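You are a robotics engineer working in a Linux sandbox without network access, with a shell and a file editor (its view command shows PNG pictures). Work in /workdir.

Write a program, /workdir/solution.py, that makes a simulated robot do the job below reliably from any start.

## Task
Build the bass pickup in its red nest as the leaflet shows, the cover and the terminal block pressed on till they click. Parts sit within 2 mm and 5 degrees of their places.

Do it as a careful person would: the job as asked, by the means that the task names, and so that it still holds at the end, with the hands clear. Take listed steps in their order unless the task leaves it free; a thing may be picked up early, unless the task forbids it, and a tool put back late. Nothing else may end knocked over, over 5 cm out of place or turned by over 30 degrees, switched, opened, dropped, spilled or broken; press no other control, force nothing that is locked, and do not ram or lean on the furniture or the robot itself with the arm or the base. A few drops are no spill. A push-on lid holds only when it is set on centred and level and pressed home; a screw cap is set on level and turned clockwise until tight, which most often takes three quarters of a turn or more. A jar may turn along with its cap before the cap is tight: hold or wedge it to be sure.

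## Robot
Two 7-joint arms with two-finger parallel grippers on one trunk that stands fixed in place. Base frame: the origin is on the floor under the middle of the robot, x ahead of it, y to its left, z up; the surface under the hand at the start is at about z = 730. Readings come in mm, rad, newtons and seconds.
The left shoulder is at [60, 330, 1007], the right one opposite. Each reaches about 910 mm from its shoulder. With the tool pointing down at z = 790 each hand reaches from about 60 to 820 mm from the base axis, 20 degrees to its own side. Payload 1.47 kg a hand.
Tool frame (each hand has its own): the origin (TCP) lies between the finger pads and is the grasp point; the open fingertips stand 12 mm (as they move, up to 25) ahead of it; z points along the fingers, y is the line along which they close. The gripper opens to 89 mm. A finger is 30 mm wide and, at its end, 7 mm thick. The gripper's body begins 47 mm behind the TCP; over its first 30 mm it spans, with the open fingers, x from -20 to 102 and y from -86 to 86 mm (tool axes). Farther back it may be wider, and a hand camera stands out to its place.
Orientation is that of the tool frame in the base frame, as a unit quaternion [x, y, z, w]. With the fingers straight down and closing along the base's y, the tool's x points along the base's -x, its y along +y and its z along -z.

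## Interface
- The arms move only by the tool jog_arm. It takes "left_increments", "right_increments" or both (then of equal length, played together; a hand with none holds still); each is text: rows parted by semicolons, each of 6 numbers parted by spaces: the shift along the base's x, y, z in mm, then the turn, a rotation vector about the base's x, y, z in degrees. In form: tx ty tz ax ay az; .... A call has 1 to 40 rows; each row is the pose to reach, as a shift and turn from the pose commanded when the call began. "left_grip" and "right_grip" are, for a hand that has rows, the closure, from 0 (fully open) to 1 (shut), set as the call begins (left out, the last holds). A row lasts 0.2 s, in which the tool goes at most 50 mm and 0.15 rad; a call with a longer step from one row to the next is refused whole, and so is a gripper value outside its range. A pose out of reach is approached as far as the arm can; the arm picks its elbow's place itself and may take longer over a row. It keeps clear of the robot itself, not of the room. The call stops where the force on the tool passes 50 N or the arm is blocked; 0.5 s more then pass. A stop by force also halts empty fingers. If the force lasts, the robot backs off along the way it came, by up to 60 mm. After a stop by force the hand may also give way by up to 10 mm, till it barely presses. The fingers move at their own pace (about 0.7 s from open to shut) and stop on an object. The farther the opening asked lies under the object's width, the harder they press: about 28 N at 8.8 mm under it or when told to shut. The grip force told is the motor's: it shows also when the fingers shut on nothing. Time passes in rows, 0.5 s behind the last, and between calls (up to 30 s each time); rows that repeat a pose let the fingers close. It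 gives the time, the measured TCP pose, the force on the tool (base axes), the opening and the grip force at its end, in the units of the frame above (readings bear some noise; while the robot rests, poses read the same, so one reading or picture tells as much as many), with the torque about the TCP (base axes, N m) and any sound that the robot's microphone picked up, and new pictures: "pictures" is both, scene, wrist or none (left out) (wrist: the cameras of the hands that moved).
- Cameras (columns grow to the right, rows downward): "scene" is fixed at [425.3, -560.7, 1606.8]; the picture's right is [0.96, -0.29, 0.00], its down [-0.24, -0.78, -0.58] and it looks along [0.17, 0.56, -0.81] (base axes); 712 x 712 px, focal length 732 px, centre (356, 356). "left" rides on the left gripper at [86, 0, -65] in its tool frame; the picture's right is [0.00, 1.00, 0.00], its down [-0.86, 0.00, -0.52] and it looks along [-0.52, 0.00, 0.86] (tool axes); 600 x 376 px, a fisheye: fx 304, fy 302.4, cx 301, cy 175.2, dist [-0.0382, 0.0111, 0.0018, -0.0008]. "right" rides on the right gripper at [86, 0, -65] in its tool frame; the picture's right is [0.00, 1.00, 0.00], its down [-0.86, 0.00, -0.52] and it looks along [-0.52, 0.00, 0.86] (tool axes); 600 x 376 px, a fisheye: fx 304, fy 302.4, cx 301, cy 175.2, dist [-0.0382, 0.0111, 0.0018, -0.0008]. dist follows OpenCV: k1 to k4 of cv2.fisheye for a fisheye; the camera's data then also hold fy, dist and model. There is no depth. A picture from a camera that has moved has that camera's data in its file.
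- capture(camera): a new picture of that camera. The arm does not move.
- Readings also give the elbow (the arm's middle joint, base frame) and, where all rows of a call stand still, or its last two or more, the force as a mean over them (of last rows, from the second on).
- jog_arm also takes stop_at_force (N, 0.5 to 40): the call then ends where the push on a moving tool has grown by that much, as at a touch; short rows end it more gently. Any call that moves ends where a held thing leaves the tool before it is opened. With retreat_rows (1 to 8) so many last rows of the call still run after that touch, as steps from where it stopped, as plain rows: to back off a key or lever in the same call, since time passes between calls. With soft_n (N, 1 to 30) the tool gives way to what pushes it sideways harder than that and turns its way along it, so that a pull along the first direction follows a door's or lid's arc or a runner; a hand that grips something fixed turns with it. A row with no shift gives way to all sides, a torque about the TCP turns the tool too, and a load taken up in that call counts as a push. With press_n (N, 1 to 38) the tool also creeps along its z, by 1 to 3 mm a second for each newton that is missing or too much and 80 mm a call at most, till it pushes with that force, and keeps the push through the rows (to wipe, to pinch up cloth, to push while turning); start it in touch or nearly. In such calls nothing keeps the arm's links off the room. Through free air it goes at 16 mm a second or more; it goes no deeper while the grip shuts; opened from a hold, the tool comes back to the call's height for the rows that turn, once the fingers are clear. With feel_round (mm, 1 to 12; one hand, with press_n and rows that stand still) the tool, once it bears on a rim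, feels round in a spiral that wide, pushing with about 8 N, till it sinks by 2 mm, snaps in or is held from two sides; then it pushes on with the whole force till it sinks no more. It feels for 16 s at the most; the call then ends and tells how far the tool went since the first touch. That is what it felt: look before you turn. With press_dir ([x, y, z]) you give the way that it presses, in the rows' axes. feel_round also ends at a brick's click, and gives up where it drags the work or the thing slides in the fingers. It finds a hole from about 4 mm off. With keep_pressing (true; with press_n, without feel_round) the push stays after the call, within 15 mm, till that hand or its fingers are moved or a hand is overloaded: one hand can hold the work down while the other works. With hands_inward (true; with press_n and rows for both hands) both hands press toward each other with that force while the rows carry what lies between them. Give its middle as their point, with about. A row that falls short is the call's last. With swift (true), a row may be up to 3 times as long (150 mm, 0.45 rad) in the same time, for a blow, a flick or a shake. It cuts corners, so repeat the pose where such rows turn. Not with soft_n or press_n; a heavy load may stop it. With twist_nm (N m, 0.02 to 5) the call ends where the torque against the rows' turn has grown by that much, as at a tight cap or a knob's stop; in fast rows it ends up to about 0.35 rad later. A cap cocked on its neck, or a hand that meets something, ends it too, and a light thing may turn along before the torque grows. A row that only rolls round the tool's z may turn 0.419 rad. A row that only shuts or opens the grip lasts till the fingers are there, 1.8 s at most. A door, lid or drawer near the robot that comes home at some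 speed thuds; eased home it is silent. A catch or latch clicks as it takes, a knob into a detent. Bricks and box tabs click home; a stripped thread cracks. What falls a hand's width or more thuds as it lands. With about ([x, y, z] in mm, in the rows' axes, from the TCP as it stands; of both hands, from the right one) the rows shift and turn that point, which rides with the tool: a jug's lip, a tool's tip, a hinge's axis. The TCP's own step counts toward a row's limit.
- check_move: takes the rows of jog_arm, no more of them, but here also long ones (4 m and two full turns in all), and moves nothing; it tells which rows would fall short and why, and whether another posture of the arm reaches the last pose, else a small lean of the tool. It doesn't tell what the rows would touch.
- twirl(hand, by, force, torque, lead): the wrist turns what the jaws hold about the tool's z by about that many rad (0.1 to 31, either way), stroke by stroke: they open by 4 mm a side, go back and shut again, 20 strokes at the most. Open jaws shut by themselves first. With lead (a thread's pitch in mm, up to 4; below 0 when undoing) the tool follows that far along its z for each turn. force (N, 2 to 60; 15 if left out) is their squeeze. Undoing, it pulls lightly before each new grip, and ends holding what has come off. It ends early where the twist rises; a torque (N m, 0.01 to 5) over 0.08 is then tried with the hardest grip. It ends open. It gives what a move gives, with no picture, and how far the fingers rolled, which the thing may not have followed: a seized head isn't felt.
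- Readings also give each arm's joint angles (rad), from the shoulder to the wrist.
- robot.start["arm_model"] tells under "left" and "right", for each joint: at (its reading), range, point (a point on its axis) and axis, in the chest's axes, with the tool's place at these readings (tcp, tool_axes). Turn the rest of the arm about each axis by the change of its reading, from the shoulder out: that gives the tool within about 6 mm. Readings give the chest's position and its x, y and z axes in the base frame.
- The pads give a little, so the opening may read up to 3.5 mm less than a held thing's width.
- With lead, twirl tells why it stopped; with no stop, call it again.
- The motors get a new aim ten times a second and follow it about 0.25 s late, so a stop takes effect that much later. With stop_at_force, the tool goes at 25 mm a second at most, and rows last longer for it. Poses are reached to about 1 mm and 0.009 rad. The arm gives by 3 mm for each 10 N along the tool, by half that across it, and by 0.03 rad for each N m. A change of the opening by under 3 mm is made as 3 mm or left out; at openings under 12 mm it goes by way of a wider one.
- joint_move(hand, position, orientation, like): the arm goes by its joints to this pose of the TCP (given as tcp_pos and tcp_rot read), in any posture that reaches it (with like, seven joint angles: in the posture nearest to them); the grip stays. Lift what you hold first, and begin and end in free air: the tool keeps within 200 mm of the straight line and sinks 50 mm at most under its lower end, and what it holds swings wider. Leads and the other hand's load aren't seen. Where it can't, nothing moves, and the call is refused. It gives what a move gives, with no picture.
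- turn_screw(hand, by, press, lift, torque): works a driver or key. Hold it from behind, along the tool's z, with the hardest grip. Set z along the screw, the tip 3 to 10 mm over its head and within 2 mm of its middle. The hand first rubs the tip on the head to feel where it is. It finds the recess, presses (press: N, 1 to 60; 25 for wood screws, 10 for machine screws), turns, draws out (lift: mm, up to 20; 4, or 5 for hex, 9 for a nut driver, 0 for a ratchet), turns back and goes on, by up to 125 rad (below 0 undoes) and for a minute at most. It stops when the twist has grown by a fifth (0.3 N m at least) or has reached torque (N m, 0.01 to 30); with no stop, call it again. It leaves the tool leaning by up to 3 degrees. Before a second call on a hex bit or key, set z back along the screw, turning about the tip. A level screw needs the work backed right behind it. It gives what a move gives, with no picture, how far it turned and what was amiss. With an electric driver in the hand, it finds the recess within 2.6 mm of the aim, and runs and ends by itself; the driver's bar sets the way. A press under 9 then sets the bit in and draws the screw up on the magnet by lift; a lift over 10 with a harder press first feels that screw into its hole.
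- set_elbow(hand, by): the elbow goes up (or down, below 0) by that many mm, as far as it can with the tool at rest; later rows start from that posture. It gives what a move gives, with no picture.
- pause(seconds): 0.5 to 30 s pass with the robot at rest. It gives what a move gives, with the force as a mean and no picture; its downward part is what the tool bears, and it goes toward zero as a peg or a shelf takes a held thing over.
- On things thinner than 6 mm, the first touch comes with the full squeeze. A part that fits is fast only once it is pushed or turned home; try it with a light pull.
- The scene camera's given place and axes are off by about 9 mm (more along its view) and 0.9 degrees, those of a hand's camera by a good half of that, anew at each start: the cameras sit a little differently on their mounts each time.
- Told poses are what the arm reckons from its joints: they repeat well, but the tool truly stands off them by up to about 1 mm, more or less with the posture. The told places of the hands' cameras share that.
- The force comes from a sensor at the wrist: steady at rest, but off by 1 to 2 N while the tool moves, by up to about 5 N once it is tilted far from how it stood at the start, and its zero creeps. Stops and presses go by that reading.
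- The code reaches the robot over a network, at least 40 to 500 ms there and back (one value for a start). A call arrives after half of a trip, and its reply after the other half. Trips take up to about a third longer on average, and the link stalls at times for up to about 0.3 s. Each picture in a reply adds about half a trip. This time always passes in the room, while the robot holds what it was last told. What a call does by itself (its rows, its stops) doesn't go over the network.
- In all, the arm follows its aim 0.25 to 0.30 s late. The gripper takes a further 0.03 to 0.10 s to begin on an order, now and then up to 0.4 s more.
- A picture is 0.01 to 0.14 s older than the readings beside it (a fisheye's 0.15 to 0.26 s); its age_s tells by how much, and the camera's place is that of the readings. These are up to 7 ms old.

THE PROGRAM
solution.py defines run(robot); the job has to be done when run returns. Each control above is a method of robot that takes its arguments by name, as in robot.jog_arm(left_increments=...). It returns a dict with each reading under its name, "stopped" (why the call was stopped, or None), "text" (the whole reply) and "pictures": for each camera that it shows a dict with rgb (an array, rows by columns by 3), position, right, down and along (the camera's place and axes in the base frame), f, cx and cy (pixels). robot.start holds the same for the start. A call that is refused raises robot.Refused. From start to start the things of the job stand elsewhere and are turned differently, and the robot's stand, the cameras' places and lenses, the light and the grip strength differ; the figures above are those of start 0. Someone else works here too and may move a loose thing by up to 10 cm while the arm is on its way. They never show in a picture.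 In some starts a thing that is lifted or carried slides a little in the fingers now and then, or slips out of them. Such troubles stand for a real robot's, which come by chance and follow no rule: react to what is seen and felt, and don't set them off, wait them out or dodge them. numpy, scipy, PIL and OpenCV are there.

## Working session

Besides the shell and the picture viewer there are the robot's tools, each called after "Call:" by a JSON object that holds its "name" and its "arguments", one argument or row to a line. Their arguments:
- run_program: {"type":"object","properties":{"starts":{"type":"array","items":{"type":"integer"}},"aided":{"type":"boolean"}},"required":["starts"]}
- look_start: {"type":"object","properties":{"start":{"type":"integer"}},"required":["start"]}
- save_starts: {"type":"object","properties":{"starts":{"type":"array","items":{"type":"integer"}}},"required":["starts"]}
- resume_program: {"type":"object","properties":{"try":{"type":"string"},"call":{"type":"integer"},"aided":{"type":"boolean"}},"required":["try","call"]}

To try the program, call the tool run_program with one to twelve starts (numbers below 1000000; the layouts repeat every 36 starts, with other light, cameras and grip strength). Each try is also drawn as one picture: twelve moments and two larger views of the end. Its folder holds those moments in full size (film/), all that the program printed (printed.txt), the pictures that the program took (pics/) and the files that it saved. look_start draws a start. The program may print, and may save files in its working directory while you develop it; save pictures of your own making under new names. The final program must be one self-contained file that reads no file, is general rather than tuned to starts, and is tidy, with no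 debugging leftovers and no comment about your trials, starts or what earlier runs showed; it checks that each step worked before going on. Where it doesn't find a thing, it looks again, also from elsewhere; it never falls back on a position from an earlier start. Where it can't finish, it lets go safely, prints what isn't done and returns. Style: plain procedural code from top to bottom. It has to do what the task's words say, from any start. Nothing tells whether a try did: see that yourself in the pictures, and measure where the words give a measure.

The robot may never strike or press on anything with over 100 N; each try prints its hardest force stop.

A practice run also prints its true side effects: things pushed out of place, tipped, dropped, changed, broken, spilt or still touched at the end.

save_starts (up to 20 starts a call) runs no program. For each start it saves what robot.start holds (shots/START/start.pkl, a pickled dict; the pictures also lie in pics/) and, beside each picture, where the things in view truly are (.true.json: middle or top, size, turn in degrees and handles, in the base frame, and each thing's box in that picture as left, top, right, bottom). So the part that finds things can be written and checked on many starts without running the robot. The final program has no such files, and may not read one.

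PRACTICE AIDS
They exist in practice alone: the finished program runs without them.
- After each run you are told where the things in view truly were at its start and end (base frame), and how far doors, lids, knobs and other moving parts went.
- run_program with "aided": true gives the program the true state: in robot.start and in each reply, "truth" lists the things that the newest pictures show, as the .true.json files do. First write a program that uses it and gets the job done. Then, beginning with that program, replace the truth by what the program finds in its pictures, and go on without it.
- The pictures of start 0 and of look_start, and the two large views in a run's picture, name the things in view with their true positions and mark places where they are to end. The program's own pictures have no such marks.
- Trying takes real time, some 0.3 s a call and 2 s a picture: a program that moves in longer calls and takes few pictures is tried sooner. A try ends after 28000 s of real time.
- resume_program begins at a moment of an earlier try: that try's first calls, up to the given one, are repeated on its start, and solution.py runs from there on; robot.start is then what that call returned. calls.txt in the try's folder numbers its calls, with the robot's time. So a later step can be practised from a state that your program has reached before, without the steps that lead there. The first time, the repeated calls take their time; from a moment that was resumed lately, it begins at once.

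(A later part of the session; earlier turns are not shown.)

```bash
cd /workdir && cat src/d_vision.py
```

```text
# ---------------------------------------------------------------- colours

# log(red / green) and log(blue / green), counted from those of the mat
COLOURS = {"mat": (0, 0), "wood": (0.57, -0.33), "grey": (0.43, -0.01), "green": (-0.07, -0.35),
           "cream": (0.47, -0.17), "orange": (0.95, -0.52), "red": (1.38, -0.14)}
USUAL_SHARE = {"baseplate": 0.5, "spacer": 0.55, "magnet": 0.5, "cream": 0.85, "black": 0.55,
               "pole": 0.5, "cover": 0.65, "block": 0.6}
COLOUR_OF = {"nest": "red", "baseplate": "green", "spacer": "wood", "magnet": "grey", "cream": "cream",
             "black": "grey", "pole": "grey", "cover": "grey", "block": "orange"}


def chroma(rgb):
    logs = np.log(cv2.GaussianBlur(rgb.astype(np.float32), (0, 0), 0.7) + 8)
    return logs[..., [0, 2]] - logs[..., 1:2]


def mat_tint(views):
    """The mat's colour as this camera sees it."""
    values = np.concatenate([chroma(view["rgb"])[::3, ::3].reshape(-1, 2) for view in views])
    tint = np.array([-0.42, 0.0])
    for radius in (0.25, 0.15, 0.1):
        tint = np.median(values[np.linalg.norm(values - tint, axis=1) < radius], 0)
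    return tint


def colour_map(view, colour):
    """For each pixel, how surely it has that colour."""
    if "colours" not in view:
        values = chroma(view["rgb"]) - arms[view["hand"]]["tint"].astype(np.float32)
        misses = np.array([np.sum((values - np.float32(centre)) ** 2, -1) for centre in COLOURS.values()])
        weights = np.exp((misses.min(0) - misses) / (2 * 0.07 ** 2))
        view["colours"] = dict(zip(COLOURS, np.uint8(255 * weights / weights.sum(0))))
    maps = view["colours"]
    return (maps[colour] + np.float32(0.6 * (colour in ("wood", "grey"))) * maps["cream"]) / np.float32(255)


# ---------------------------------------------------------------- fitting edge models to pictures

def view_tool(view):
    return frame(arms[view["hand"]]["offset"]) @ view["told"]


def camera(view):
    return view_tool(view) @ arms[view["hand"]]["mount"]


def finger_shadows(width, grow=1.5):
    """Boxes, in the tool's frame, for what of the gripper can hide a thing from its camera."""
    tip = fingertip(width)
    boxes = [box(0, 0, -90, -55, 60, 150)]
    for s in (1, -1):
        boxes += [box(0, s * (width / 2 + 3.8 + grow / 2), tip - 18, tip + grow, 30 + 2 * grow, 7.6 + 2 * grow),
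                  box(0, s * (width / 2 + 6.3 + grow / 2), tip - 42, tip - 15, 30 + 2 * grow, 12.6 + 2 * grow),
                  box(0, s * (width / 2 + 16), tip - 90, tip - 38, 40, 46)]
    return boxes


def finger_edges(width):
    tip, half = fingertip(width), width / 2
    return np.vstack([piece for s in (1, -1) for piece in (
        edge((15, s * (half + 7.6), tip - 15), (15, s * (half + 7.6), tip - 4), X, X, 1),
        edge((13.5, s * (half + 2.5), tip), (13.5, s * (half + 5.2), tip), X, X, 0.4),
        edge((-10, s * half, tip - 1.8), (10, s * half, tip - 1.8), X, X, 1.5),
        edge((-14.75, s * half, tip - 20), (-14.75, s * half, tip - 6), X, X, 1.5))])


def edge_places(model, pose):
    """Places and directions of a model's samples, for a pose in the camera's frame."""
    points, tangents = carry(pose, model[:, :3]), model[:, 3:6] @ pose[:3, :3].T
    return points + model[:, 12:] * unit(np.cross(tangents, points)), tangents


def in_picture(view, points):
    pixels = to_pixels(view, points)
    height, width = view["rgb"].shape[:2]
    return ((pixels > 4) & (pixels < (width - 5, height - 5))).all(-1) & (unit(points)[..., 2] > 0.53)


def visible_edges(view, model, pose, boxes, outline=False):
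    """The samples that show in a view; with outline, only those on the thing's silhouette."""
    points, _ = edge_places(model, pose)
    facing = np.sum(model[:, 6:12].reshape(-1, 2, 3) @ pose[:3, :3].T * -unit(points)[:, None], -1)
    shown = (facing.max(1) > 0.05) & in_picture(view, points) & ~hidden(np.zeros(3), points, boxes)
    return model[shown & (facing.min(1) < 0.1)] if outline else model[shown]


def edge_normals(view, model, pose):
    """The samples' pixels, and the unit normals of their edges there, pointing out of the thing."""
    points, tangents = edge_places(model, pose)
    pixels = to_pixels(view, points)
    along = unit(to_pixels(view, points + 0.1 * tangents) - pixels)
    normals = np.stack([-along[:, 1], along[:, 0]], 1)
    outward = (model[:, 6:9] + model[:, 9:12]) @ pose[:3, :3].T + points - carry(pose, model[:, :3])
    signs = np.sum((to_pixels(view, points + 0.1 * outward) - pixels) * normals, 1)
    return pixels, np.where(signs[:, None] < 0, -normals, normals)


def seek_edges(view, model, pose, reach, colour):
    """Where the picture's edge lies nearest to each sample: pixels, normals and weights.

    With a colour, the edge sought is where that colour ends."""
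    pixels, normals = edge_normals(view, model, pose)
    steps = np.arange(-reach - 2.5, reach + 2.51, 0.5)
    sideways = np.arange(-1.5, 1.6)[:, None] * (normals[:, None, ::-1] * (1, -1))
    grid = (pixels[:, None] + steps[:, None] * normals[:, None])[:, :, None] + sideways[:, None]
    profile = sample(view["light"] if colour is None else colour_map(view, colour), grid).mean(2)
    slope = 2 * ndimage.gaussian_filter1d(profile, 1.3, axis=1, order=1, mode="nearest")
    if colour is None:
        slope = np.linalg.norm(slope, axis=2)
        strength = 116 * slope / (profile.mean(2) + 0.004) ** 0.55
    else:
        slope = np.maximum(-slope, 0)
        strength = 70 * slope
    peaks = (slope >= np.roll(slope, -1, 1)) & (slope > np.roll(slope, 1, 1)) & (np.abs(steps) <= reach + 0.25)
    merit = np.where(peaks, strength / (strength + 10) * np.exp(-(steps / reach) ** 2), 0)
    rows, best = np.arange(len(model)), np.clip(merit.argmax(1), 1, len(steps) - 2)
    before, at, after = (slope[rows, best + k] for k in (-1, 0, 1))
    found = steps[best] + 0.5 * np.clip(0.5 * (before - after) / (before - 2 * at + after - 1e-12), -0.5, 0.5)
    power = np.where(merit.max(1) > 0, strength[rows, best] ** 2, 0)
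    return pixels + found[:, None] * normals, normals, power / (power + 36)


def solve(scene, spread, reaches, colour=None, start=None):
    """The numbers that lay a scene's models on their pictures' edges, and the share of edges met.

    scene(numbers) lists (view, model, pose, hiding boxes), the last two in the camera's frame.
    Each number is expected within its spread of zero."""
    spread = np.asarray(spread, float)
    numbers, free = np.zeros(len(spread)) if start is None else start.copy(), np.flatnonzero(spread)
    for reach in reaches:
        items = scene(numbers)
        models = [visible_edges(view, model, pose, boxes, colour is not None) for view, model, pose, boxes in items]
        if sum(map(len, models)) < 8:
            return numbers, 0.0
        found = [seek_edges(item[0], model, item[2], reach, colour) for item, model in zip(items, models)]
        targets, normals, weights = (np.concatenate(parts) for parts in zip(*found))
        trials = [numbers] + [numbers + 1e-3 * np.eye(len(spread))[k] for k in free]
        pixels = np.array([np.concatenate([to_pixels(item[0], edge_places(model, item[2])[0])
                                           for item, model in zip(scene(trial), models)]) for trial in trials])
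        misses = np.sum((pixels - targets) * normals, -1)
        slopes, step = (misses[1:] - misses[0]).T / 1e-3, np.zeros(len(free))
        for k in range(8):
            trust = weights / (1 + ((misses[0] + slopes @ step) / max(0.3, 0.6 * reach / (1 + k))) ** 2)
            step = -np.linalg.solve(slopes.T @ (slopes * trust[:, None]) + np.diag(spread[free] ** -2.0),
                                    slopes.T @ (trust * misses[0]) + numbers[free] / spread[free] ** 2)
        numbers[free] += step
    return numbers, float(np.mean(weights * np.exp(-((misses[0] + slopes @ step) / 0.8) ** 2)))


def fit(views, model, pose, spread, reaches=(3, 2, 1.5), colour=None, hiders=(), start=None):
    """A model's pose, refined on pictures within the spread (mm, degrees, own axes), and the share of edges met."""
    backs = [inverse(camera(view)) for view in views]
    boxes = [moved(back @ view_tool(view), finger_shadows(view["width"])) + moved(back, hiders)
             for view, back in zip(views, backs)]
    if start is not None:
        step = inverse(pose) @ start
        start = np.r_[step[:3, 3], turn_between(frame(), step)]

    def scene(six):
        trial = pose @ nudge(six)
        return [(view, model, back @ trial, hiding) for view, back, hiding in zip(views, backs, boxes)]

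    numbers, share = solve(scene, spread, reaches, colour, start)
    return pose @ nudge(numbers), share


# ---------------------------------------------------------------- searching the bench by colour

def level_grid(region, level, step):
    """Points over a region (x from, x to, y from, y to)."""
    xs, ys = np.meshgrid(np.arange(*region[:2], step), np.arange(*region[2:], step), indexing="ij")
    return np.stack([xs, ys, np.full(xs.shape, level)], -1).astype(np.float32)


def open_pixels(view, known):
    """For each pixel, whether it shows something else than the fingers and the known boxes."""
    clear = np.zeros(view["rgb"].shape[:2], np.uint8)
    cv2.circle(clear, (int(view["cx"]), int(view["cy"])), int(view["fx"]), 1, -1)
    clear[[0, 1, -2, -1]] = clear[:, [0, 1, -2, -1]] = 0
    boxes = moved(view_tool(view), finger_shadows(view["width"], 2.0)) + list(known)
    for centre, half in moved(inverse(camera(view)), boxes):
        for outline in to_pixels(view, carry(centre, CUBE_FACES * half)):
            cv2.fillPoly(clear, [outline.round().astype(np.int32)], 0)
    return clear.astype(np.float32)


def plan_view(views, colour, grid, known=()):
    """The share of a colour at each point of a grid, over all views, and how well each point is seen."""
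    total, seen = np.zeros(grid.shape[:2], np.float32), np.zeros(grid.shape[:2], np.float32)
    for view in views:
        back = inverse(camera(view)).astype(np.float32)
        points = np.float32(grid) @ back[:3, :3].T + back[:3, 3]
        clear = open_pixels(view, known)
        both = sample(np.dstack([clear, clear * colour_map(view, colour)]), to_pixels(view, points))
        weight = (300 * float(camera(view)[2, 3] - grid[0, 0, 2]) / np.einsum("ijk,ijk->ij", points, points)) ** 2
        seen += weight * both[..., 0]
        total += weight * both[..., 1]
    return total / (seen + 1e-3), seen


def stencil(length, width, yaw, step):
    """A kernel that rewards a colour inside a footprint, and counts it against the bands around it."""
    radius = int((np.hypot(length, width) / 2 + 12) / step)
    xs, ys = np.mgrid[-radius:radius + 1, -radius:radius + 1] * step
    along, across = np.abs(carry(turn(Z, -yaw), np.stack([xs, ys, 0 * xs], -1))[..., :2]).transpose(2, 0, 1)
    if length == width:
        along = across = np.hypot(xs, ys)
    gap = 2.0 + 0.06 * width
    beyond, beside = along - length / 2, across - width / 2
    inside = (beyond <= -1) & (beside <= -1)
    sides = (beside > gap) & (beside <= gap + 4) & ((length == width) | (beyond < 0))
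    ends = (beyond > gap) & (beyond <= gap + 4) & ((length == width) | (beside < 0))
    return np.float32(inside / inside.sum() - 0.7 * sides / sides.sum() - 0.6 * ends / ends.sum())


def match(views, colour, footprint, grid, count=1, known=(), allowed=True):
    """The best places on a grid for a footprint of that colour: a list of (score, frame)."""
    length, width = footprint
    share, _ = plan_view(views, colour, grid, known)
    best, yaws = np.full(share.shape, -9, np.float32), np.zeros(share.shape, np.float32)
    for yaw in [0] if length == width else np.arange(0, 180, 7.5 if length > 3 * width else 15):
        score = cv2.filter2D(share, -1, stencil(length, width, yaw, grid[1, 0, 0] - grid[0, 0, 0]),
                             borderType=cv2.BORDER_CONSTANT)
        yaws[score > best] = yaw
        best = np.maximum(best, score)
    best, found = np.where(allowed, best, -9), []
    for _ in range(count):
        i, j = np.unravel_index(best.argmax(), best.shape)
        found.append((float(best[i, j]), frame(grid[i, j]) @ turn(Z, yaws[i, j])))
        near = np.s_[max(i - 80, 0):i + 80, max(j - 80, 0):j + 80]
        local = np.abs(carry(inverse(found[-1][1]), grid[near]))
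        best[near][(local[..., 0] < 0.5 * length + 6) & (local[..., 1] < 0.5 * width + 6)] = -9
    return found


# ---------------------------------------------------------------- the cameras, the nest and its surroundings

WORK, TABLE = (340, 960, -640, 620), 730.0


def rough_nest(views):
    score, pose = match(views, "red", (176, 90), level_grid(WORK, TABLE + MAT_HEIGHT + NEST_HEIGHT, 3.0))[0]
    return pose if score > 0.5 else None


def calibrate(hand, views, nest):
    """Fit a camera's mount to its views of the nest and of its own fingers. Returns the nest and the share met."""
    def unpack(numbers):
        return MOUNT @ nudge(numbers[:6]), nest @ nudge(np.r_[numbers[6:9], 0, 0, numbers[9]])

    def scene(numbers, model, fingers=False):
        mount, pose = unpack(numbers)
        back = inverse(mount)
        items = [(view, model, back @ inverse(view["told"]) @ pose, moved(back, finger_shadows(view["width"], 4)))
                 for view in views]
        return items + [(view, finger_edges(view["width"]), back, []) for view in views if fingers]

    body = np.vstack([rim(0, 0, -1.9, 176, 90, 6, step=4), rim(0, 0, -NEST_HEIGHT, 176, 90, 6, face=-Z, step=4)])
    spread = np.array([4, 4, 7, 0.6, 0.6, 0.6, 9, 9, 0, 4])
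    numbers, _ = solve(lambda trial: scene(trial, body), spread, (16, 12, 8, 5, 3), "red")
    arms[hand]["mount"], nest = unpack(numbers)
    label = level_grid((66, 84, -43, -36), 0, 1.0)
    nest = min([nest, nest @ turn(Z, 180)], key=lambda pose: plan_view(views[-2:], "red", carry(pose, label))[0].mean())
    nest, numbers[6:] = nest @ shift(2), 0
    numbers, _ = solve(lambda trial: scene(trial, EDGES["nest"]), spread, (4, 3), start=numbers)
    spread[8] = 3
    numbers, share = solve(lambda trial: scene(trial, EDGES["nest"], True), spread, (8, 6, 4, 3, 2, 1.5), start=numbers)
    arms[hand]["mount"], nest = unpack(numbers)
    return nest, share


def rectangle_box(points, low, high, grow):
    (x, y), (length, width), yaw = cv2.minAreaRect(points[:, :2].astype(np.float32))
    return shift(x, y, (low + high) / 2) @ turn(Z, yaw), np.array([length + grow, width + grow, high - low]) / 2


def patches(mask, least):
    """The connected patches of a mask with at least that many points, the largest first."""
    _, labels, stats, _ = cv2.connectedComponentsWithStats(mask.astype(np.uint8))
    areas = stats[1:, cv2.CC_STAT_AREA]
    return [labels == k + 1 for k in np.argsort(-areas) if areas[k] >= least]


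def on_mat(points, margin=0.0):
    centre, half = bench["floors"][1]
    return (np.abs(carry(inverse(centre), points))[..., :2] < half[:2] - margin).all(-1)


def floor_under(points):
    return bench["nest"][2, 3] - NEST_HEIGHT - MAT_HEIGHT * ~on_mat(points)


def bare_around(points):
    """How far (mm) the mat was seen to be bare around points."""
    return sample(bench["bare"], (points[..., 1::-1] - (WORK[2], WORK[0])) / 2)


def map_bench(views):
    """Find the mat, its bare places and the leaflet that stands on it."""
    level = bench["nest"][2, 3] - NEST_HEIGHT
    grid = level_grid(WORK, level, 2.0)
    share, seen = plan_view(views, "mat", grid)
    mat = rectangle_box(grid[patches(ndimage.binary_opening(share > 0.5, iterations=2), 1)[0]], level - MAT_HEIGHT, level, 4)
    bench["floors"] = [box(650, 0, level - 200, level - MAT_HEIGHT, 1400, 2400), mat]
    bench["bare"] = np.float32(2 * ndimage.distance_transform_edt(share > 0.6))
    bench["leaflet"], bench["racks"] = [], []
    behind = (share < 0.5) & (seen > 0.02) & (grid[..., 0] > bench["nest"][0, 3] + 70) & on_mat(grid)
    for sheet in patches(cv2.morphologyEx(behind.astype(np.uint8), cv2.MORPH_OPEN, np.ones((45, 45))), 1)[:1]:
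        foot = grid[sheet][grid[sheet][:, 0] < grid[sheet][:, 0].min() + 25]
        bench["leaflet"].append((shift(foot[:, 0].min() - 2, (foot[:, 1].max() + foot[:, 1].min()) / 2, level)
                                 @ turn(Y, 30) @ shift(60, 0, 170), np.array([60, np.ptp(foot[:, 1]) / 2 + 4, 170])))


def map_racks(views):
    """Find the low wooden racks and rests on the mat."""
    level = bench["nest"][2, 3] - NEST_HEIGHT
    grid = level_grid(WORK, level + REST_HEIGHT, 2.0)
    share, _ = plan_view(views, "wood", grid, known_boxes(1.5))
    wood = ndimage.binary_closing((share > 0.45) & on_mat(grid, 25), iterations=2)
    bench["racks"] = [rectangle_box(grid[patch], level, level + REST_HEIGHT, 4) for patch in patches(wood, 8)]


# ---------------------------------------------------------------- finding the parts

def known_boxes(grow, but=None):
    """Boxes for the leaflet, the nest and the larger parts, except the part at that pose."""
    boxes = bench["leaflet"] + assembly()
    for kind in loose.keys() - {"pole"}:
        boxes += [solid for pose in loose[kind] if pose is not but for solid in moved(pose, SOLIDS[kind])]
    return moved(frame(), boxes, grow)


def around(pose, reach):
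    x, y = pose[:2, 3]
    return x - reach, min(x + reach, WORK[1]), y - reach, y + reach


def candidates(views, kind, region, count, but=None):
    """Rough poses, with their scores and the best first, at which the views may show a part."""
    length, width, height = SIZE[kind]
    known, found = known_boxes(2.5, but), []
    mat = bench["nest"][2, 3] - NEST_HEIGHT
    floors = {"spacer": (mat + REST_HEIGHT, mat), "magnet": (mat + REST_HEIGHT, mat)}.get(
        kind, (mat,) if length > 70 else (mat, mat - MAT_HEIGHT))
    ways = {"pole": [(0, (9, 9), 22), (90, (22, 7), 7)], "block": [(90, (15, 22), 12)]}.get(
        kind, [(0, (length, width), height)])
    for floor in floors:
        for roll, footprint, top in ways:
            grid = level_grid(region, floor + top, 2.5 if length > 70 else 1.5)
            allowed = ~on_mat(grid, 1) if floor < mat else on_mat(grid, -60 if length > 70 else -5)
            for score, pose in match(views, COLOUR_OF[kind], footprint, grid, count, known, allowed):
                found.append((score, pose @ shift(z=half_height(kind, turn(Y, roll)) - top) @ turn(Y, roll)))
    kept = []
    for score, pose in sorted(found, key=lambda item: -item[0]):
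        if all(np.linalg.norm((pose - other)[:2, 3]) > (20 if roll_of(pose) else 13) for _, other in kept):
            kept.append((score, pose))
    return kept[:count]


def upright_spread(pose, sideways, up, tip, spin):
    """Spreads for a fit, in the axes of a part that may lie rolled."""
    lying = roll_of(pose) % 180
    return [up, sideways, sideways, spin, tip, tip] if lying else [sideways, sideways, up, tip, tip, spin]


def slid_to(view, pose, level):
    """The pose at another height that a view shows at the same place."""
    way = pose[:3, 3] - camera(view)[:3, 3]
    return frame(way * (level - pose[2, 3]) / way[2]) @ pose


def face_marks(view, pose, side):
    """How grey (screws) and how dark (socket) the middle of the block's upper (1) or lower (-1) face looks."""
    ys = np.arange(-8, 8.1, 0.5)
    strips = np.array([[(x, y, 7.5 * side) for y in ys] for x in (0, -4.6, 4.6)])
    pixels = to_pixels(view, carry(inverse(camera(view)) @ pose, strips))
    redness, light = sample(chroma(view["rgb"])[..., 0], pixels), sample(view["light"][..., 0], pixels)
    grey = np.median(redness[1:]) - np.percentile(redness[0], 25)
    dark = 1 - np.median(light[0]) / np.median(light[1:])
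    return grey, dark


def refine_block(views, rough, outlined, edged):
    """Tell a standing block from a lying one by its upper face, and a lying one's screws from its socket."""
    view, (x, y, _) = views[0], rough[:3, 3]
    floors = {float(floor_under(np.array([x + dx, y + dy, 0]))) for dx in (-12, 12) for dy in (-12, 12)}
    fits = {}
    for roll in (0, 90):
        ways = [slid_to(view, frame(rough[:3, 3]) @ turn(Z, heading(rough[:3, 1]) + spin) @ turn(Y, roll),
                        floor + half_height("block", turn(Y, roll))) for floor in floors for spin in (0, 45, 90, 135)]
        fits[roll] = max((edged(way, outlined(way, 0.5, 0), 0.7, 0.3) for way in ways), key=lambda result: result[1])
    grey, dark = face_marks(view, fits[0][0], 1)
    if fits[0][1] > 0.7 * fits[90][1] and (grey > 0.2 or dark > 0.5):
        return fits[0][0] @ turn(Y, 0 if grey > 0.2 and dark < 0.75 else 180), fits[0][1]
    pose, share = fits[90]
    toward = unit(camera(view)[:3, 3] - pose[:3, 3]) @ pose[:3, 2]
    screws = face_marks(view, pose, np.sign(toward))[0] > 0.08 if abs(toward) > 0.42 else None
    backward = pose[:3, 2] @ rough[:3, 2] < 0 if screws is None else screws != (toward > 0)
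    return (pose @ turn(X, 180) if backward else pose), share


def refine(views, kind, rough, but=None):
    """The pose of a loose part from a rough one, and the share of its edges that the views bear out."""
    hiders = [solid for solid in known_boxes(0, but) if np.linalg.norm(solid[0][:3, 3] - rough[:3, 3]) < 170]
    views = sorted(views, key=lambda view: np.linalg.norm(camera(view)[:3, 3] - rough[:3, 3]))
    views = [view for view in views if in_picture(view, carry(inverse(camera(view)), rough[:3, 3]))][:3] or views[:1]
    scale = 300 / np.linalg.norm(camera(views[0])[:3, 3] - rough[:3, 3])
    disc = kind == "pole" and not roll_of(rough)

    def outlined(pose, up, tip):
        reaches = [max(reach * scale, 2.5) for reach in (7, 5, 3, 2, 1)[0 if SIZE[kind][0] > 70 else 1:]]
        return fit(views, OUTLINES["disc" if disc else kind], pose, upright_spread(pose, 5, up, tip, 0 if disc else 15),
                   reaches, COLOUR_OF[kind], hiders)[0]

    def edged(pose, start, up, tip):
        return fit(views, OUTLINES["disc"] if disc else EDGES[kind], pose,
                   upright_spread(pose, 4, up, tip, 0 if disc else 15), (max(1.2 * scale, 3), 3, 2, 1.5, 1.5),
                   None, hiders, start)

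    if kind == "block":
        return refine_block(views, rough, outlined, edged)
    if SIZE[kind][0] < 70:
        return edged(rough, outlined(rough, 0, 0), 0.3 if kind == "pole" else 1.2, 0)
    level, free = outlined(rough, 0, 0), outlined(rough, 6, 5)
    half = free @ nudge(np.r_[0, 0, 0, turn_between(frame(), inverse(free) @ level) / 2])
    flips = [frame(), turn(Z, 180)] if kind == "baseplate" else [frame()]
    starts = (level, free, half, outlined(slid_to(views[0], level, level[2, 3] + 10), 6, 5))
    pose, _ = max((edged(rough @ flip, start @ flip, 6, 8) for start in starts for flip in flips),
                  key=lambda result: result[1])
    return edged(pose, None, 6, 8)


def colour_share(view, kind, pose):
    """How much of a part's upper face shows its colour."""
    rest = pose @ turn(Y, -roll_of(pose))
    length, width, height = np.abs(turn(Y, roll_of(pose))[:3, :3]) @ SIZE[kind]
    spots = np.stack(np.meshgrid(*[np.linspace(-0.3, 0.3, 7) * side for side in (length, width)], [height / 2]), -1)
    points = carry(inverse(camera(view)) @ rest, spots.reshape(-1, 3))
    return float(np.mean(sample(colour_map(view, COLOUR_OF[kind]), to_pixels(view, points)) * in_picture(view, points)))


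def examine(view, kind, guess):
    """The pose of a part that is thought to lie at a guess, from one close view; None if it doesn't show."""
    def tried(rough):
        pose, share = refine([view], kind, rough, guess)
        return share * min(colour_share(view, kind, pose) / 0.4, 1) / USUAL_SHARE[kind], pose

    results = [tried(guess)]
    if results[0][0] < 0.75:
        found = candidates([view], kind, around(guess, 130), 3 if kind == "pole" else 1, guess)
        others = [pose for pose in loose[kind] if pose is not guess]
        results += [tried(pose) for score, pose in found
                    if score > 0.3 and all(np.linalg.norm((pose - other)[:2, 3]) > 9 for other in others)]
    merit, pose = max(results, key=lambda result: result[0])
    return pose if merit > 0.55 else None


def map_poles(views, region, least):
    """Add the poles that the views show in a region to the list of loose ones."""
    poles = loose.setdefault("pole", [])
    wanted = sum(kind_of(name) == "pole" for name in SEATS if name not in fitted)
    for score, pose in candidates(views, "pole", region, wanted) if wanted else ():
        if score > least and all(np.linalg.norm((pose - other)[:2, 3]) > (20 if roll_of(pose) or roll_of(other) else 13)
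                                 for other in poles):
            poles.append(pose)


def map_parts(views):
    """Find all the parts that are not in yet, the most telling ones first."""
    loose.clear()
    for kind in ("baseplate", "block", "cream", "cover", "magnet", "spacer", "black"):
        wanted = sum(kind_of(name) == kind for name in SEATS if name not in fitted)
        found = [pose for score, pose in candidates(views, kind, WORK, wanted) if score > 0.25] if wanted else []
        loose[kind] = [refine(views, kind, pose)[0] for pose in found]
    map_racks(views)
    map_poles(views, WORK, 0.45)


# ---------------------------------------------------------------- the held part and its seat

def sight_assembly(view, hiders):
    """What a view adds to the known place of the nest and all in it, as a frame to put in front of their poses."""
    pieces = [EDGES["nest"]]
    for name in fitted:
        if kind_of(name) != "pole":
            pose, model = inverse(bench["nest"]) @ pose_in_nest(name), EDGES[kind_of(name)].copy()
            model[:, :3] = carry(pose, model[:, :3])
            model[:, 3:12] = (model[:, 3:12].reshape(-1, 3) @ pose[:3, :3].T).reshape(-1, 9)
            pieces.append(model)
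    nest, share = fit([view], np.vstack(pieces), bench["nest"], [2, 2, 2, 0.4, 0.4, 0.6], (7, 5, 3, 2, 1.5),
                      hiders=hiders + moved(frame(), assembly(), -0.4))
    return nest @ inverse(bench["nest"]), share


def sight_seat(view, name, hiders):
    """A part's seat as a view shows it, measured on the part that guides it."""
    mend, _ = sight_assembly(view, hiders)
    if name == "baseplate":
        return mend @ seat_of(name)
    guide = "baseplate" if kind_of(name) != "pole" else "cream bobbin" if SEATS[name][1, 3] > 0 else "black bobbin"
    pose, _ = fit([view], EDGES[kind_of(guide)], mend @ pose_in_nest(guide), [0.3, 0.3, 0.2, 0.05, 0.05, 0.2], (2, 1.5, 1.5),
                  hiders=hiders + moved(mend, assembly(), -0.4))
    return pose @ (SEATS[name] if guide == "baseplate" else inverse(SEATS[guide]) @ SEATS[name])


def sight_held(view, kind, held, up=1.0):
    """A held part's pose in the tool's frame, from where it was last known, and how well its edges are met."""
    prior = view_tool(view) @ held
    long = SIZE[kind][0] > 50
    spread = np.array([2, 0.4, up, 0.7 if long else 0.2, 1.5 if long else 0.7, 0 if kind == "pole" else 1.0])
    pose, share = fit([view], EDGES[kind], prior, spread, (6, 4, 3, 2, 1.5, 1.5))
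    return inverse(view_tool(view)) @ pose, share


def sight_fitted(view, name):
    """Where a part that has been let go stands, in its seat's frame, and the share of its edges met."""
    kind = kind_of(name)
    seat = sight_seat(view, name, moved(seat_of(name), SOLIDS[kind], 1.0))
    hiders = moved(seat @ inverse(seat_of(name)), assembly(), -0.4)
    model, spread = (OUTLINES["disc"], [0.3, 0.3, 5, 0, 0, 0]) if kind == "pole" else (EDGES[kind], [0.7, 0.7, 4, 1, 3, 1])
    pose, share = max((fit([view], model, seat, spread, (4, 3, 2, 1.5, 1.5), None, hiders, raised(seat, height))
                       for height in np.arange(0, ENTRY[kind] + 1, 2.0)), key=lambda result: result[1])
    return inverse(seat) @ pose, share * min(colour_share(view, kind, pose) / 0.4, 1)
```

```bash
cd /workdir && cat src/e_planning.py src/f_work.py
```

```text
# ---------------------------------------------------------------- planning a move

# How far the fingertips may reach down a part's side, the deepest first.
DEPTHS = {"baseplate": (4.2,), "spacer": (2.8, 4.5), "magnet": (2.8, 4.5), "cream": (10, 7, 4.5),
          "black": (10, 7, 4.5), "pole": (8.2, 12, 16), "cover": (14, 9), "block": (10.5, 8.5, 6.5)}
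# How far short of that the floor may stop them.
FALL_SHORT = {"baseplate": 2.4}
SEAT_TILTS = (0, 7, 14, 20, 26, 33, -7, -14)
TILTS = SEAT_TILTS + (40, 46, -20, -27)
FLIP_TILTS = (48, 52, 56, -22, -26, -30, -34)


def snug_opening(width):
    return max(width + 4.5, 12.5)


def grasps(kind, roll, tilts, crosswise=False):
    """The ways to hold a part that lies with this roll: costs, tool frames in the part's frame, and its width.

    A positive tilt leans the hand so that its camera rises."""
    rest = turn(Y, -roll) @ turn(Z, 90 * crosswise)
    length, width, height = np.abs(rest[:3, :3].T) @ SIZE[kind]
    face = np.stack(np.meshgrid(np.arange(0.5 - length / 2, length / 2), [0],
                                np.arange(0.25 - height / 2, height / 2, 0.5)), -1).reshape(-1, 3)
    if kind == "pole":
        face = face[np.abs(face[:, 2 if roll else 0]) < 1.3]
    offsets = (0, -8, 8, -16, 16) if length > 30 else np.arange(-8, 8.1, 2 if roll else 4)
    found = []
    for tilt in tilts:
        slope = abs(np.sin(np.radians(tilt)))
        for depth in (d for d in DEPTHS[kind] if d < height):
            anchor = min(15, 0.4 * depth / max(slope, 1e-3))
            for offset in offsets:
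                hold = (shift(offset, 0, height / 2 - depth + anchor * slope) @ turn(Y, tilt) @ DOWN
                        @ shift(np.sign(tilt) * (15 - anchor), 0, -fingertip(width)))
                on_pad = carry(inverse(hold), face)
                on_pad = (np.abs(on_pad[:, 0]) < 15) & (on_pad[:, 2] < fingertip(width))
                if on_pad.sum() >= 16:
                    cost = (60 / on_pad.sum() + abs(face[on_pad, 0].mean()) / 6 + abs(offset) / 20
                            + (tilt / 12) ** 2 * (1 if tilt > 0 else 2))
                    found += [(cost, rest @ hold), (cost, rest @ turn(Z, 180) @ hold)]
    return np.array([cost for cost, _ in found]), np.array([hold for _, hold in found]), width


def take_cost(hand, takes):
    """Strain, turning from where the hand is, and a penalty near grasps that have failed."""
    def angle_from(other):
        return np.degrees(np.arccos(np.clip((np.sum(takes[..., :3, :3] * other[:3, :3], (-1, -2)) - 1) / 2, -1, 1)))

    cost = np.maximum(strain(hand, takes), strain(hand, raised(takes, 40)))
    cost = cost + angle_from(tool(hand)) / 200 + (0 if hand == session.get("hand") else 0.6)
    for failed in session["failed"]:
        near = np.linalg.norm(takes[..., :3, 3] - failed[:3, 3], axis=-1) + angle_from(failed)
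        cost = cost + 6 * np.exp(-near / 8)
    return cost


def best_move(kind, pose, ways, goals, goal_costs, slide, skew=0):
    """The cheapest way for one hand to take a part and let it go at most `slide` above one of the goals.

    With a skew, the jaws come down at that angle to the part and turn it as they shut."""
    costs, holds, width = ways
    rest, squared = obstacles(but=pose), pose @ turn(Z, skew)
    best = {"cost": np.inf}
    if not len(goals) or (skew and lift_needed(raised(squared, 2)[None], SOLIDS[kind], rest)[0] > 0):
        return best
    near = rest[2:] + moved(squared, SOLIDS[kind])
    wide = width / np.cos(np.radians(skew)) + 36 * abs(np.tan(np.radians(skew))) + 10
    openings = (min(wide, FULL_OPEN),) * 2 if skew else (wide, snug_opening(width))
    spins = spins_of(kind)[:12] if kind == "pole" and not roll_of(pose) else np.array([frame()])
    takes = (squared @ spins)[None] @ holds[:, None]
    take_costs = np.array([take_cost(hand, takes) for hand in HANDS]) + costs[:, None] + abs(skew) / 5
    bounds = take_costs.min(2)
    for h, g in zip(*np.unravel_index(np.argsort(bounds, axis=None), bounds.shape)):
        if bounds[h, g] + goal_costs.min() >= best["cost"]:
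            break
        puts = goals @ holds[g]
        put_costs = goal_costs + np.maximum(strain(HANDS[h], puts), strain(HANDS[h], raised(puts, 25)))
        if bounds[h, g] + put_costs.min() >= best["cost"]:
            continue
        lifts = np.array([lift_needed(takes[g], hand_boxes(width, opening), near) for opening in openings])
        short = np.maximum(lift_needed(takes[g], hand_boxes(width, width + 2), bench["floors"]) + 0.4, 0)
        options = np.where((lifts < -0.4) & (short <= FALL_SHORT.get(kind, 0)),
                           take_costs[h, g] + 2 * short + [[0], [2]], np.inf)
        o, s = np.unravel_index(options.argmin(), options.shape)
        keep = np.flatnonzero(options[o, s] + put_costs < best["cost"])
        if not len(keep):
            continue
        drops = np.maximum(lift_needed(puts[keep], hand_boxes(width, snug_opening(width)), rest) + 0.4, 0)
        totals = np.where(drops <= slide, options[o, s] + put_costs[keep] + drops * 2 / (slide + 1), np.inf)
        k = totals.argmin()
        if totals[k] < best["cost"]:
            best = {"cost": totals[k], "hand": HANDS[h], "take": takes[g, s], "grasp": holds[g], "width": width,
                    "opening": openings[o], "goal": goals[keep[k]], "drop": drops[k], "seat": False}
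    return best


def seat_of(name):
    return (bench["nest"] if name == "baseplate" else pose_in_nest("baseplate")) @ SEATS[name]


def free_spots(name, pose, roll):
    """Poses on the bare mat, with their costs, from which the next move of a part with this roll is easy."""
    kind = kind_of(name)
    level = bench["nest"][2, 3] - NEST_HEIGHT
    rest = obstacles(but=pose)
    points = level_grid((420, 720, -320, 321), level + 4, 10.0).reshape(-1, 3)
    room = np.minimum(gap_to(points, rest[2:]), bare_around(points))
    awkward = np.maximum(45 - room, 0) / 10 + np.hypot(points[:, 0] - 520, points[:, 1] / 2) / 80
    chosen = []
    for k in np.argsort(np.where(room > 20, awkward, np.inf))[:np.sum(room > 20)]:
        if len(chosen) < 40 and all(np.linalg.norm(points[k] - points[j]) > 28 for j in chosen):
            chosen.append(k)
    rolled = turn(Y, roll)
    goals = np.array([shift(*points[k, :2], level + half_height(kind, rolled)) @ turn(Z, yaw) @ rolled
                      for k in chosen for yaw in range(0, 360, 30)]).reshape(-1, 4, 4)
    seat = seat_of(name)
    hands = HANDS if roll else [min(HANDS, key=lambda hand: np.linalg.norm(to_shoulder(hand, seat @ DOWN)))]
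    hold_costs, holds, width = grasps(kind, roll, (52,) if roll else (0,))
    onward = np.full(len(goals), np.inf)
    for hold in [hold for hold in holds[np.argsort(hold_costs)] if (turn(Y, max(roll - 90, 0)) @ hold)[2, 2] < 0][:2]:
        clear = lift_needed(goals @ hold, hand_boxes(width, width + 14), rest) < 0
        onward = np.minimum(onward, np.where(clear, np.min([strain(hand, goals @ hold) for hand in hands], 0), np.inf))
    corners = goals[:, None] @ (CUBE_FACES[2, ::4] * SIZE[kind] / 2 @ np.eye(3, 4) + (0, 0, 0, 1))[..., None]
    free = (bare_around(corners[..., :3, 0]).min(1) > 2) & (lift_needed(goals, moved(frame(), SOLIDS[kind][:1], 5), rest[2:]) < 0)
    costs = np.repeat(awkward[chosen], 12) + onward + np.where(free, 0, np.inf)
    return goals[np.isfinite(costs)], costs[np.isfinite(costs)]


def plan(name, pose):
    """The next move for a part: to its seat if a hand can do that well, else to a better pose on the mat."""
    kind, roll = kind_of(name), roll_of(pose)
    if roll:
        goals, costs = free_spots(name, pose, roll - 90)
        short = goals @ turn(Y, 12 if kind == "block" else 7)
        short[:, 2, 3] += 1.0
        onward = best_move(kind, pose, grasps(kind, roll, FLIP_TILTS), np.concatenate([goals, short]),
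                           np.r_[costs, costs + 2], 3.0 if kind == "block" else 1.5)
        if np.isfinite(onward["cost"]):
            return onward
    else:
        seats = seat_of(name) @ spins_of(kind)
        onward = best_move(kind, pose, grasps(kind, 0, SEAT_TILTS), seats, np.zeros(len(seats)), SLIDE[kind])
        onward["seat"] = True
        if onward["cost"] < 10:
            return onward
    usual, (goals, costs) = grasps(kind, roll, TILTS), free_spots(name, pose, roll)
    moves = [best_move(kind, pose, usual, goals, costs + 3, 1.0), onward]
    if min(move["cost"] for move in moves) > 15:
        if kind == "block":
            moves.append(best_move(kind, pose, grasps(kind, roll, TILTS, True), goals, costs + 3, 1.0))
        elif SIZE[kind][0] > 4 * SIZE[kind][1]:
            moves += [best_move(kind, pose, usual, goals, costs + 3, 1.0, skew) for skew in (-15, 15, -30, 30, -45, 45)]
    move = min(moves, key=lambda move: move["cost"])
    return move if np.isfinite(move["cost"]) else None


# ---------------------------------------------------------------- looking about

def look_at(point, distance, sights=(Z,), hands=HANDS, yaw=None):
    """A view of a point, or None if no camera can be brought to it."""
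    hand, pose = viewpoint(hands, np.asarray(point, float), distance, sights, yaw)
    return travel(hand, pose, FULL_OPEN, look=True)["view"] if hand else None


def survey_bench():
    """Look over the whole bench, calibrate both hand cameras on the nest, and find the parts."""
    views = []
    for x, height in ((620, 1045), (560, 1090)):
        views += [travel(hand, survey_pose(hand, x, y, height), FULL_OPEN, look=True)["view"]
                  for hand, ys in (("left", (270, 130, -10)), ("right", (-290, -140, 10))) for y in ys]
        for hand in HANDS:
            arms[hand]["tint"] = mat_tint([view for view in views if view["hand"] == hand])
        rough = rough_nest(views)
        if rough is not None:
            break
    else:
        return False
    bench["nest"] = rough
    map_bench(views)
    nests = {}
    for hand in HANDS:
        views += filter(None, [look_at(rough[:3, 3], 200, hands=[hand], yaw=yaw) for yaw in (160 * SIDE[hand], 0)])
        nests[hand] = calibrate(hand, [view for view in views if view["hand"] == hand], rough)
    bench["nest"] = frame(np.mean([nest[:3, 3] for nest, _ in nests.values()], 0),
                          max(nests.values(), key=lambda result: result[1])[0][:3, :3])
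    for hand in HANDS:
        arms[hand]["offset"] = bench["nest"][:3, 3] - nests[hand][0][:3, 3]
    map_bench(views)
    map_parts(views)
    return True


def search_bench():
    """Find the loose parts anew, from lower down and from other places than at first."""
    places = [(x, y * side, TABLE) for side in (1, -1) for x, y in ((520, 0), (520, 200), (560, 400), (780, 330), (740, 110))]
    map_parts([view for view in (look_at(place, 250) for place in places) if view])


def search_near(kind, place):
    """Look for a part that has gone missing near a place. Returns whether it was found."""
    view = look_at((*place[:2], TABLE + MAT_HEIGHT), 240)
    for score, pose in candidates([view], kind, around(frame(place), 170), 8 if kind == "pole" else 2) if view else ():
        if score > 0.4 and all(np.linalg.norm((pose - other)[:2, 3]) > 13 for other in loose[kind]):
            loose[kind].insert(0, refine([view], kind, pose)[0])
            return True
    return False


def forget(kind, pose):
    loose[kind] = [other for other in loose[kind] if other is not pose]


def update(view, kind, pose):
    """Bring a loose part up to date with a view. Returns its new pose, or None if it had to be sought."""
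    seen = examine(view, kind, pose) if view else None
    forget(kind, pose)
    if seen is None:
        search_near(kind, pose[:3, 3])
    else:
        loose[kind].insert(0, seen)
        map_poles([view], around(seen, 90), 0.72)
    return seen


def lookout(move):
    """A pose short of a grasp from which the hand's camera sees the part, or None."""
    tilt = np.degrees(np.arcsin(move["take"][2, 0]))
    for part in (1, 0.5, 0):
        pose = move["take"] @ shift(z=20) @ turn(Y, part * (np.clip(tilt, 0, 35) - tilt)) @ shift(z=-65)
        if strain(move["hand"], pose) < np.inf and lift_needed(pose[None], hand_boxes(12, look_opening(move)), obstacles())[0] < -5:
            return pose
    return None


def look_opening(move):
    return min(move["opening"] + 35, FULL_OPEN)


def reach_for(name):
    """Bring a hand over a loose part. Returns its pose and a move that a fresh look bears out, or None."""
    kind = kind_of(name)
    for _ in range(6):
        if not loose[kind]:
            return None
        planned = ((pose, plan(name, pose)) for pose in loose[kind])
        pose, move = next((pair for pair in planned if pair[1]), (loose[kind][0], None))
        if kind == "block" and roll_of(pose) % 180:
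            pose = update(look_at(pose[:3, 3], 135, [Z + s * 0.85 * pose[:3, 2] for s in (1, -1)]), kind, pose)
            if pose is None:
                continue
            move = plan(name, pose)
        stand = lookout(move) if move else None
        view = (look_at(pose[:3, 3], 165) if stand is None
                else travel(move["hand"], stand, look_opening(move), look=True)["view"])
        seen = update(view, kind, pose)
        if seen is not None and np.linalg.norm((seen - pose)[:3, 3]) < 4:
            move = plan(name, seen)
            if move and (stand is None or move["hand"] == view["hand"]):
                return seen, move
    return None


# ---------------------------------------------------------------- handling

def lower(hand, goal, force, slow=4.0):
    """Go down to a goal, slowly at the end, and stop at a touch."""
    start, near = aim(hand), raised(goal, slow)
    if start[2, 3] > near[2, 3] + 1:
        frames = between(start, near, 5) + between(near, goal, 1.2)
    else:
        frames = between(start, goal, 1.2)
    return jog(hand, frames + [goal], stop_at_force=force)


def rise(hand, height, opening=None, look=False):
    """Go straight up, gently at first."""
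    steps = [step for step in (1.5, 4, 9, 18, 32) if step < height] + [height]
    return jog(hand, [raised(aim(hand), step) for step in steps], opening, look)


def set_opening(hand, opening):
    return jog(hand, [aim(hand)], opening)


def is_held(move):
    return -4.5 < arms[move["hand"]]["width"] - move["width"] < 3


def take(kind, pose, move):
    """Grasp a part and lift it. Returns its pose in the tool's frame, or None if it isn't held."""
    hand, goal = move["hand"], move["take"]
    travel(hand, raised(goal, 22), move["opening"])
    set_opening(hand, move["opening"])
    touched = lower(hand, goal, 3)["stopped"]
    if np.linalg.norm((tool(hand) - goal)[:3, 3]) < 2.5 + FALL_SHORT.get(kind, 0):
        if touched:
            rise(hand, max(fingertip(move["width"]) - fingertip(move["opening"]) - 0.8, 0.3))
        set_opening(hand, 0)
        if is_held(move):
            held = inverse(tool(hand)) @ goal @ inverse(move["grasp"])
            held[1, 3] = 0
            forget(kind, pose)
            rise(hand, 18)
            return held
        set_opening(hand, move["opening"])
    session["failed"].append(goal)
    rise(hand, 32)
    return None


def bring(kind, move, held, goal, height):
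    """Carry a held part to that height over a goal. Returns a view there, or None if the part was lost."""
    reply = travel(move["hand"], raised(goal @ inverse(held), height), load=moved(held, SOLIDS[kind], 2), look=True)
    return reply["view"] if is_held(move) else None


def let_go(move, opening):
    set_opening(move["hand"], opening)
    rise(move["hand"], 20)


def set_down(kind, move, held, goal):
    """Stand a held part on the bench for another grasp. Returns whether it got there."""
    hand = move["hand"]
    view = bring(kind, move, held, goal, 22)
    if view is None:
        return False
    held, _ = sight_held(view, kind, held)
    jog(hand, between(aim(hand), raised(goal @ inverse(held), 12), 10))
    lower(hand, raised(goal @ inverse(held), -4), 2.5, 8)
    pose, roll = tool(hand) @ held, roll_of(goal)
    let_go(move, move["width"] + 12)
    rise(hand, 25)
    level = goal[2, 3] - half_height(kind, goal) + half_height(kind, turn(Y, roll))
    loose[kind].insert(0, shift(*pose[:2, 3], level) @ turn(Z, heading(pose[:3, 1]) - 90) @ turn(Y, roll))
    return True


def line_up(name, move, held, view):
    """Bring a held part exactly over its seat, just clear of what guides it.

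    Returns the tool frame that would seat it and the part's pose in the tool's frame, or None if it was lost."""
    kind, hand = kind_of(name), move["hand"]
    for look in range(4):
        held, _ = sight_held(view, kind, held)
        part = view_tool(view) @ held
        seats = sight_seat(view, name, moved(part, SOLIDS[kind], 0.7)) @ spins_of(kind)
        seat = max(seats, key=lambda pose: np.sum(pose[:3, :3] * part[:3, :3]))
        corners = CUBE_FACES[5, ::8] * SIZE[kind] / 2
        errors = carry(part, corners) - carry(raised(seat, ENTRY[kind] + 3), corners)
        done = look == 3 or np.linalg.norm(errors, axis=1).max() < 2
        over = raised(seat @ inverse(held), ENTRY[kind] + 3)
        view = jog(hand, between(aim(hand), over, 4), look=not done)["view"]
        if not is_held(move):
            return None
        if done:
            return seat @ inverse(held), held


def feel_in(name, move, goal):
    """Lower a part that is lined up, and feel for its seat if it meets a rim. Returns whether it went in."""
    kind, hand = kind_of(name), move["hand"]
    clicks = session["clicks"]
    lower(hand, raised(goal, move["drop"] - 1.5), 3, ENTRY[kind] + 6)
    for width in (3, 5):
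        gap = tool(hand)[2, 3] - goal[2, 3]
        if session["clicks"] > clicks or not is_held(move) or gap < move["drop"] + SURELY_IN[kind]:
            break
        jog(hand, [aim(hand)] * 2, press_n=FEEL_FORCE.get(kind, 4), feel_round=width, press_dir=[0, 0, -1])
        if ENTRY[kind] < 3 and tool(hand)[2, 3] - goal[2, 3] < 1.4:
            break
    gap = tool(hand)[2, 3] - goal[2, 3]
    return is_held(move) and (session["clicks"] > clicks or gap < move["drop"] + max(SURELY_IN[kind], 2.2))


SURELY_IN = {"baseplate": -9, "spacer": -9, "magnet": -9, "cream": 3, "black": 3, "pole": 3.5, "cover": 3, "block": 1.5}
FEEL_FORCE = {"cover": 10, "block": 22}


def insert(name, move, held, origin):
    """Put a held part in its seat, or else back where it came from. Returns "in", "back" or "lost"."""
    kind, hand = kind_of(name), move["hand"]
    view = bring(kind, move, held, move["goal"], ENTRY[kind] + 10)
    for _ in range(3):
        lined = line_up(name, move, held, view) if view else None
        if lined is None:
            return "lost"
        goal, held = lined
        if feel_in(name, move, goal):
            let_go(move, snug_opening(move["width"]))
            return "in"
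        if not is_held(move):
            return "lost"
        view = rise(hand, goal[2, 3] + ENTRY[kind] + 6 - aim(hand)[2, 3], look=True)["view"]
    return "back" if set_down(kind, move, held, origin) else "lost"


def press_home(name):
    """Press on a part with the fingertips till it clicks. Returns whether it did."""
    kind, clicks = kind_of(name), session["clicks"]
    opening, spins = (37, (0, 180)) if kind == "cover" else (0, (90, 270))
    top = seat_of(name) @ shift(z=SIZE[kind][2] / 2)
    poses = np.array([top @ turn(Z, spin) @ turn(Y, tilt) @ DOWN @ shift(15 * np.sign(tilt), 0, -fingertip(opening))
                      for tilt in (0, 10, 20) for spin in spins])
    blocked = lift_needed(raised(poses, 1), hand_boxes(opening, opening), obstacles()) > 0
    costs = np.array([take_cost(hand, poses) + 50 * blocked + np.repeat([0, 3, 6], 2) for hand in HANDS])
    h, p = np.unravel_index(costs.argmin(), costs.shape)
    hand, goal = HANDS[h], poses[p]
    view = travel(hand, raised(goal, 18), opening, look=True)["view"]
    goal = sight_seat(view, name, moved(seat_of(name), SOLIDS[kind], 1.0)) @ inverse(seat_of(name)) @ goal
    jog(hand, between(aim(hand), raised(goal, 12), 4))
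    lower(hand, raised(goal, -1), 3, 8)
    for force in (22, 37):
        if session["clicks"] == clicks:
            jog(hand, [aim(hand)] * 8, press_n=force, press_dir=[0, 0, -1])
    rise(hand, 20)
    return session["clicks"] > clicks


def check(name):
    """Look at a part that has been let go, and note it as fitted if it sits in its seat."""
    view = rise(session["hand"], 18, FULL_OPEN, look=True)["view"]
    offset, share = sight_fitted(view, name)
    fitted[name] = SEATS[name] @ shift(*offset[:2, 3]) @ turn(Z, heading(offset[:3, 0]))
    return True


def install(name):
    """Fit one part. Returns whether it is in."""
    kind, searches, clicks = kind_of(name), 0, session["clicks"]
    for _ in range(12):
        found = reach_for(name)
        if found is None:
            searches += 1
            if searches > 1:
                return False
            search_bench()
            continue
        pose, move = found
        held = take(kind, pose, move)
        if held is None:
            continue
        if move["seat"]:
            outcome = insert(name, move, held, pose)
        else:
            outcome = "back" if set_down(kind, move, held, move["goal"]) else "lost"
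        if outcome == "lost":
            place = tool(move["hand"])[:3, 3]
            set_opening(move["hand"], snug_opening(move["width"]))
            search_near(kind, place)
        elif outcome == "in":
            if kind in ("cover", "block") and session["clicks"] == clicks:
                press_home(name)
            if check(name):
                return True
    return False


def run(robot):
    get_ready(robot)
    if survey_bench():
        for name in SEATS:
            if not install(name):
                break
    park(session["hand"])
    missing = [name for name in SEATS if name not in fitted]
    print("Not done: " + ", ".join(missing) if missing else "The pickup is built.")
```

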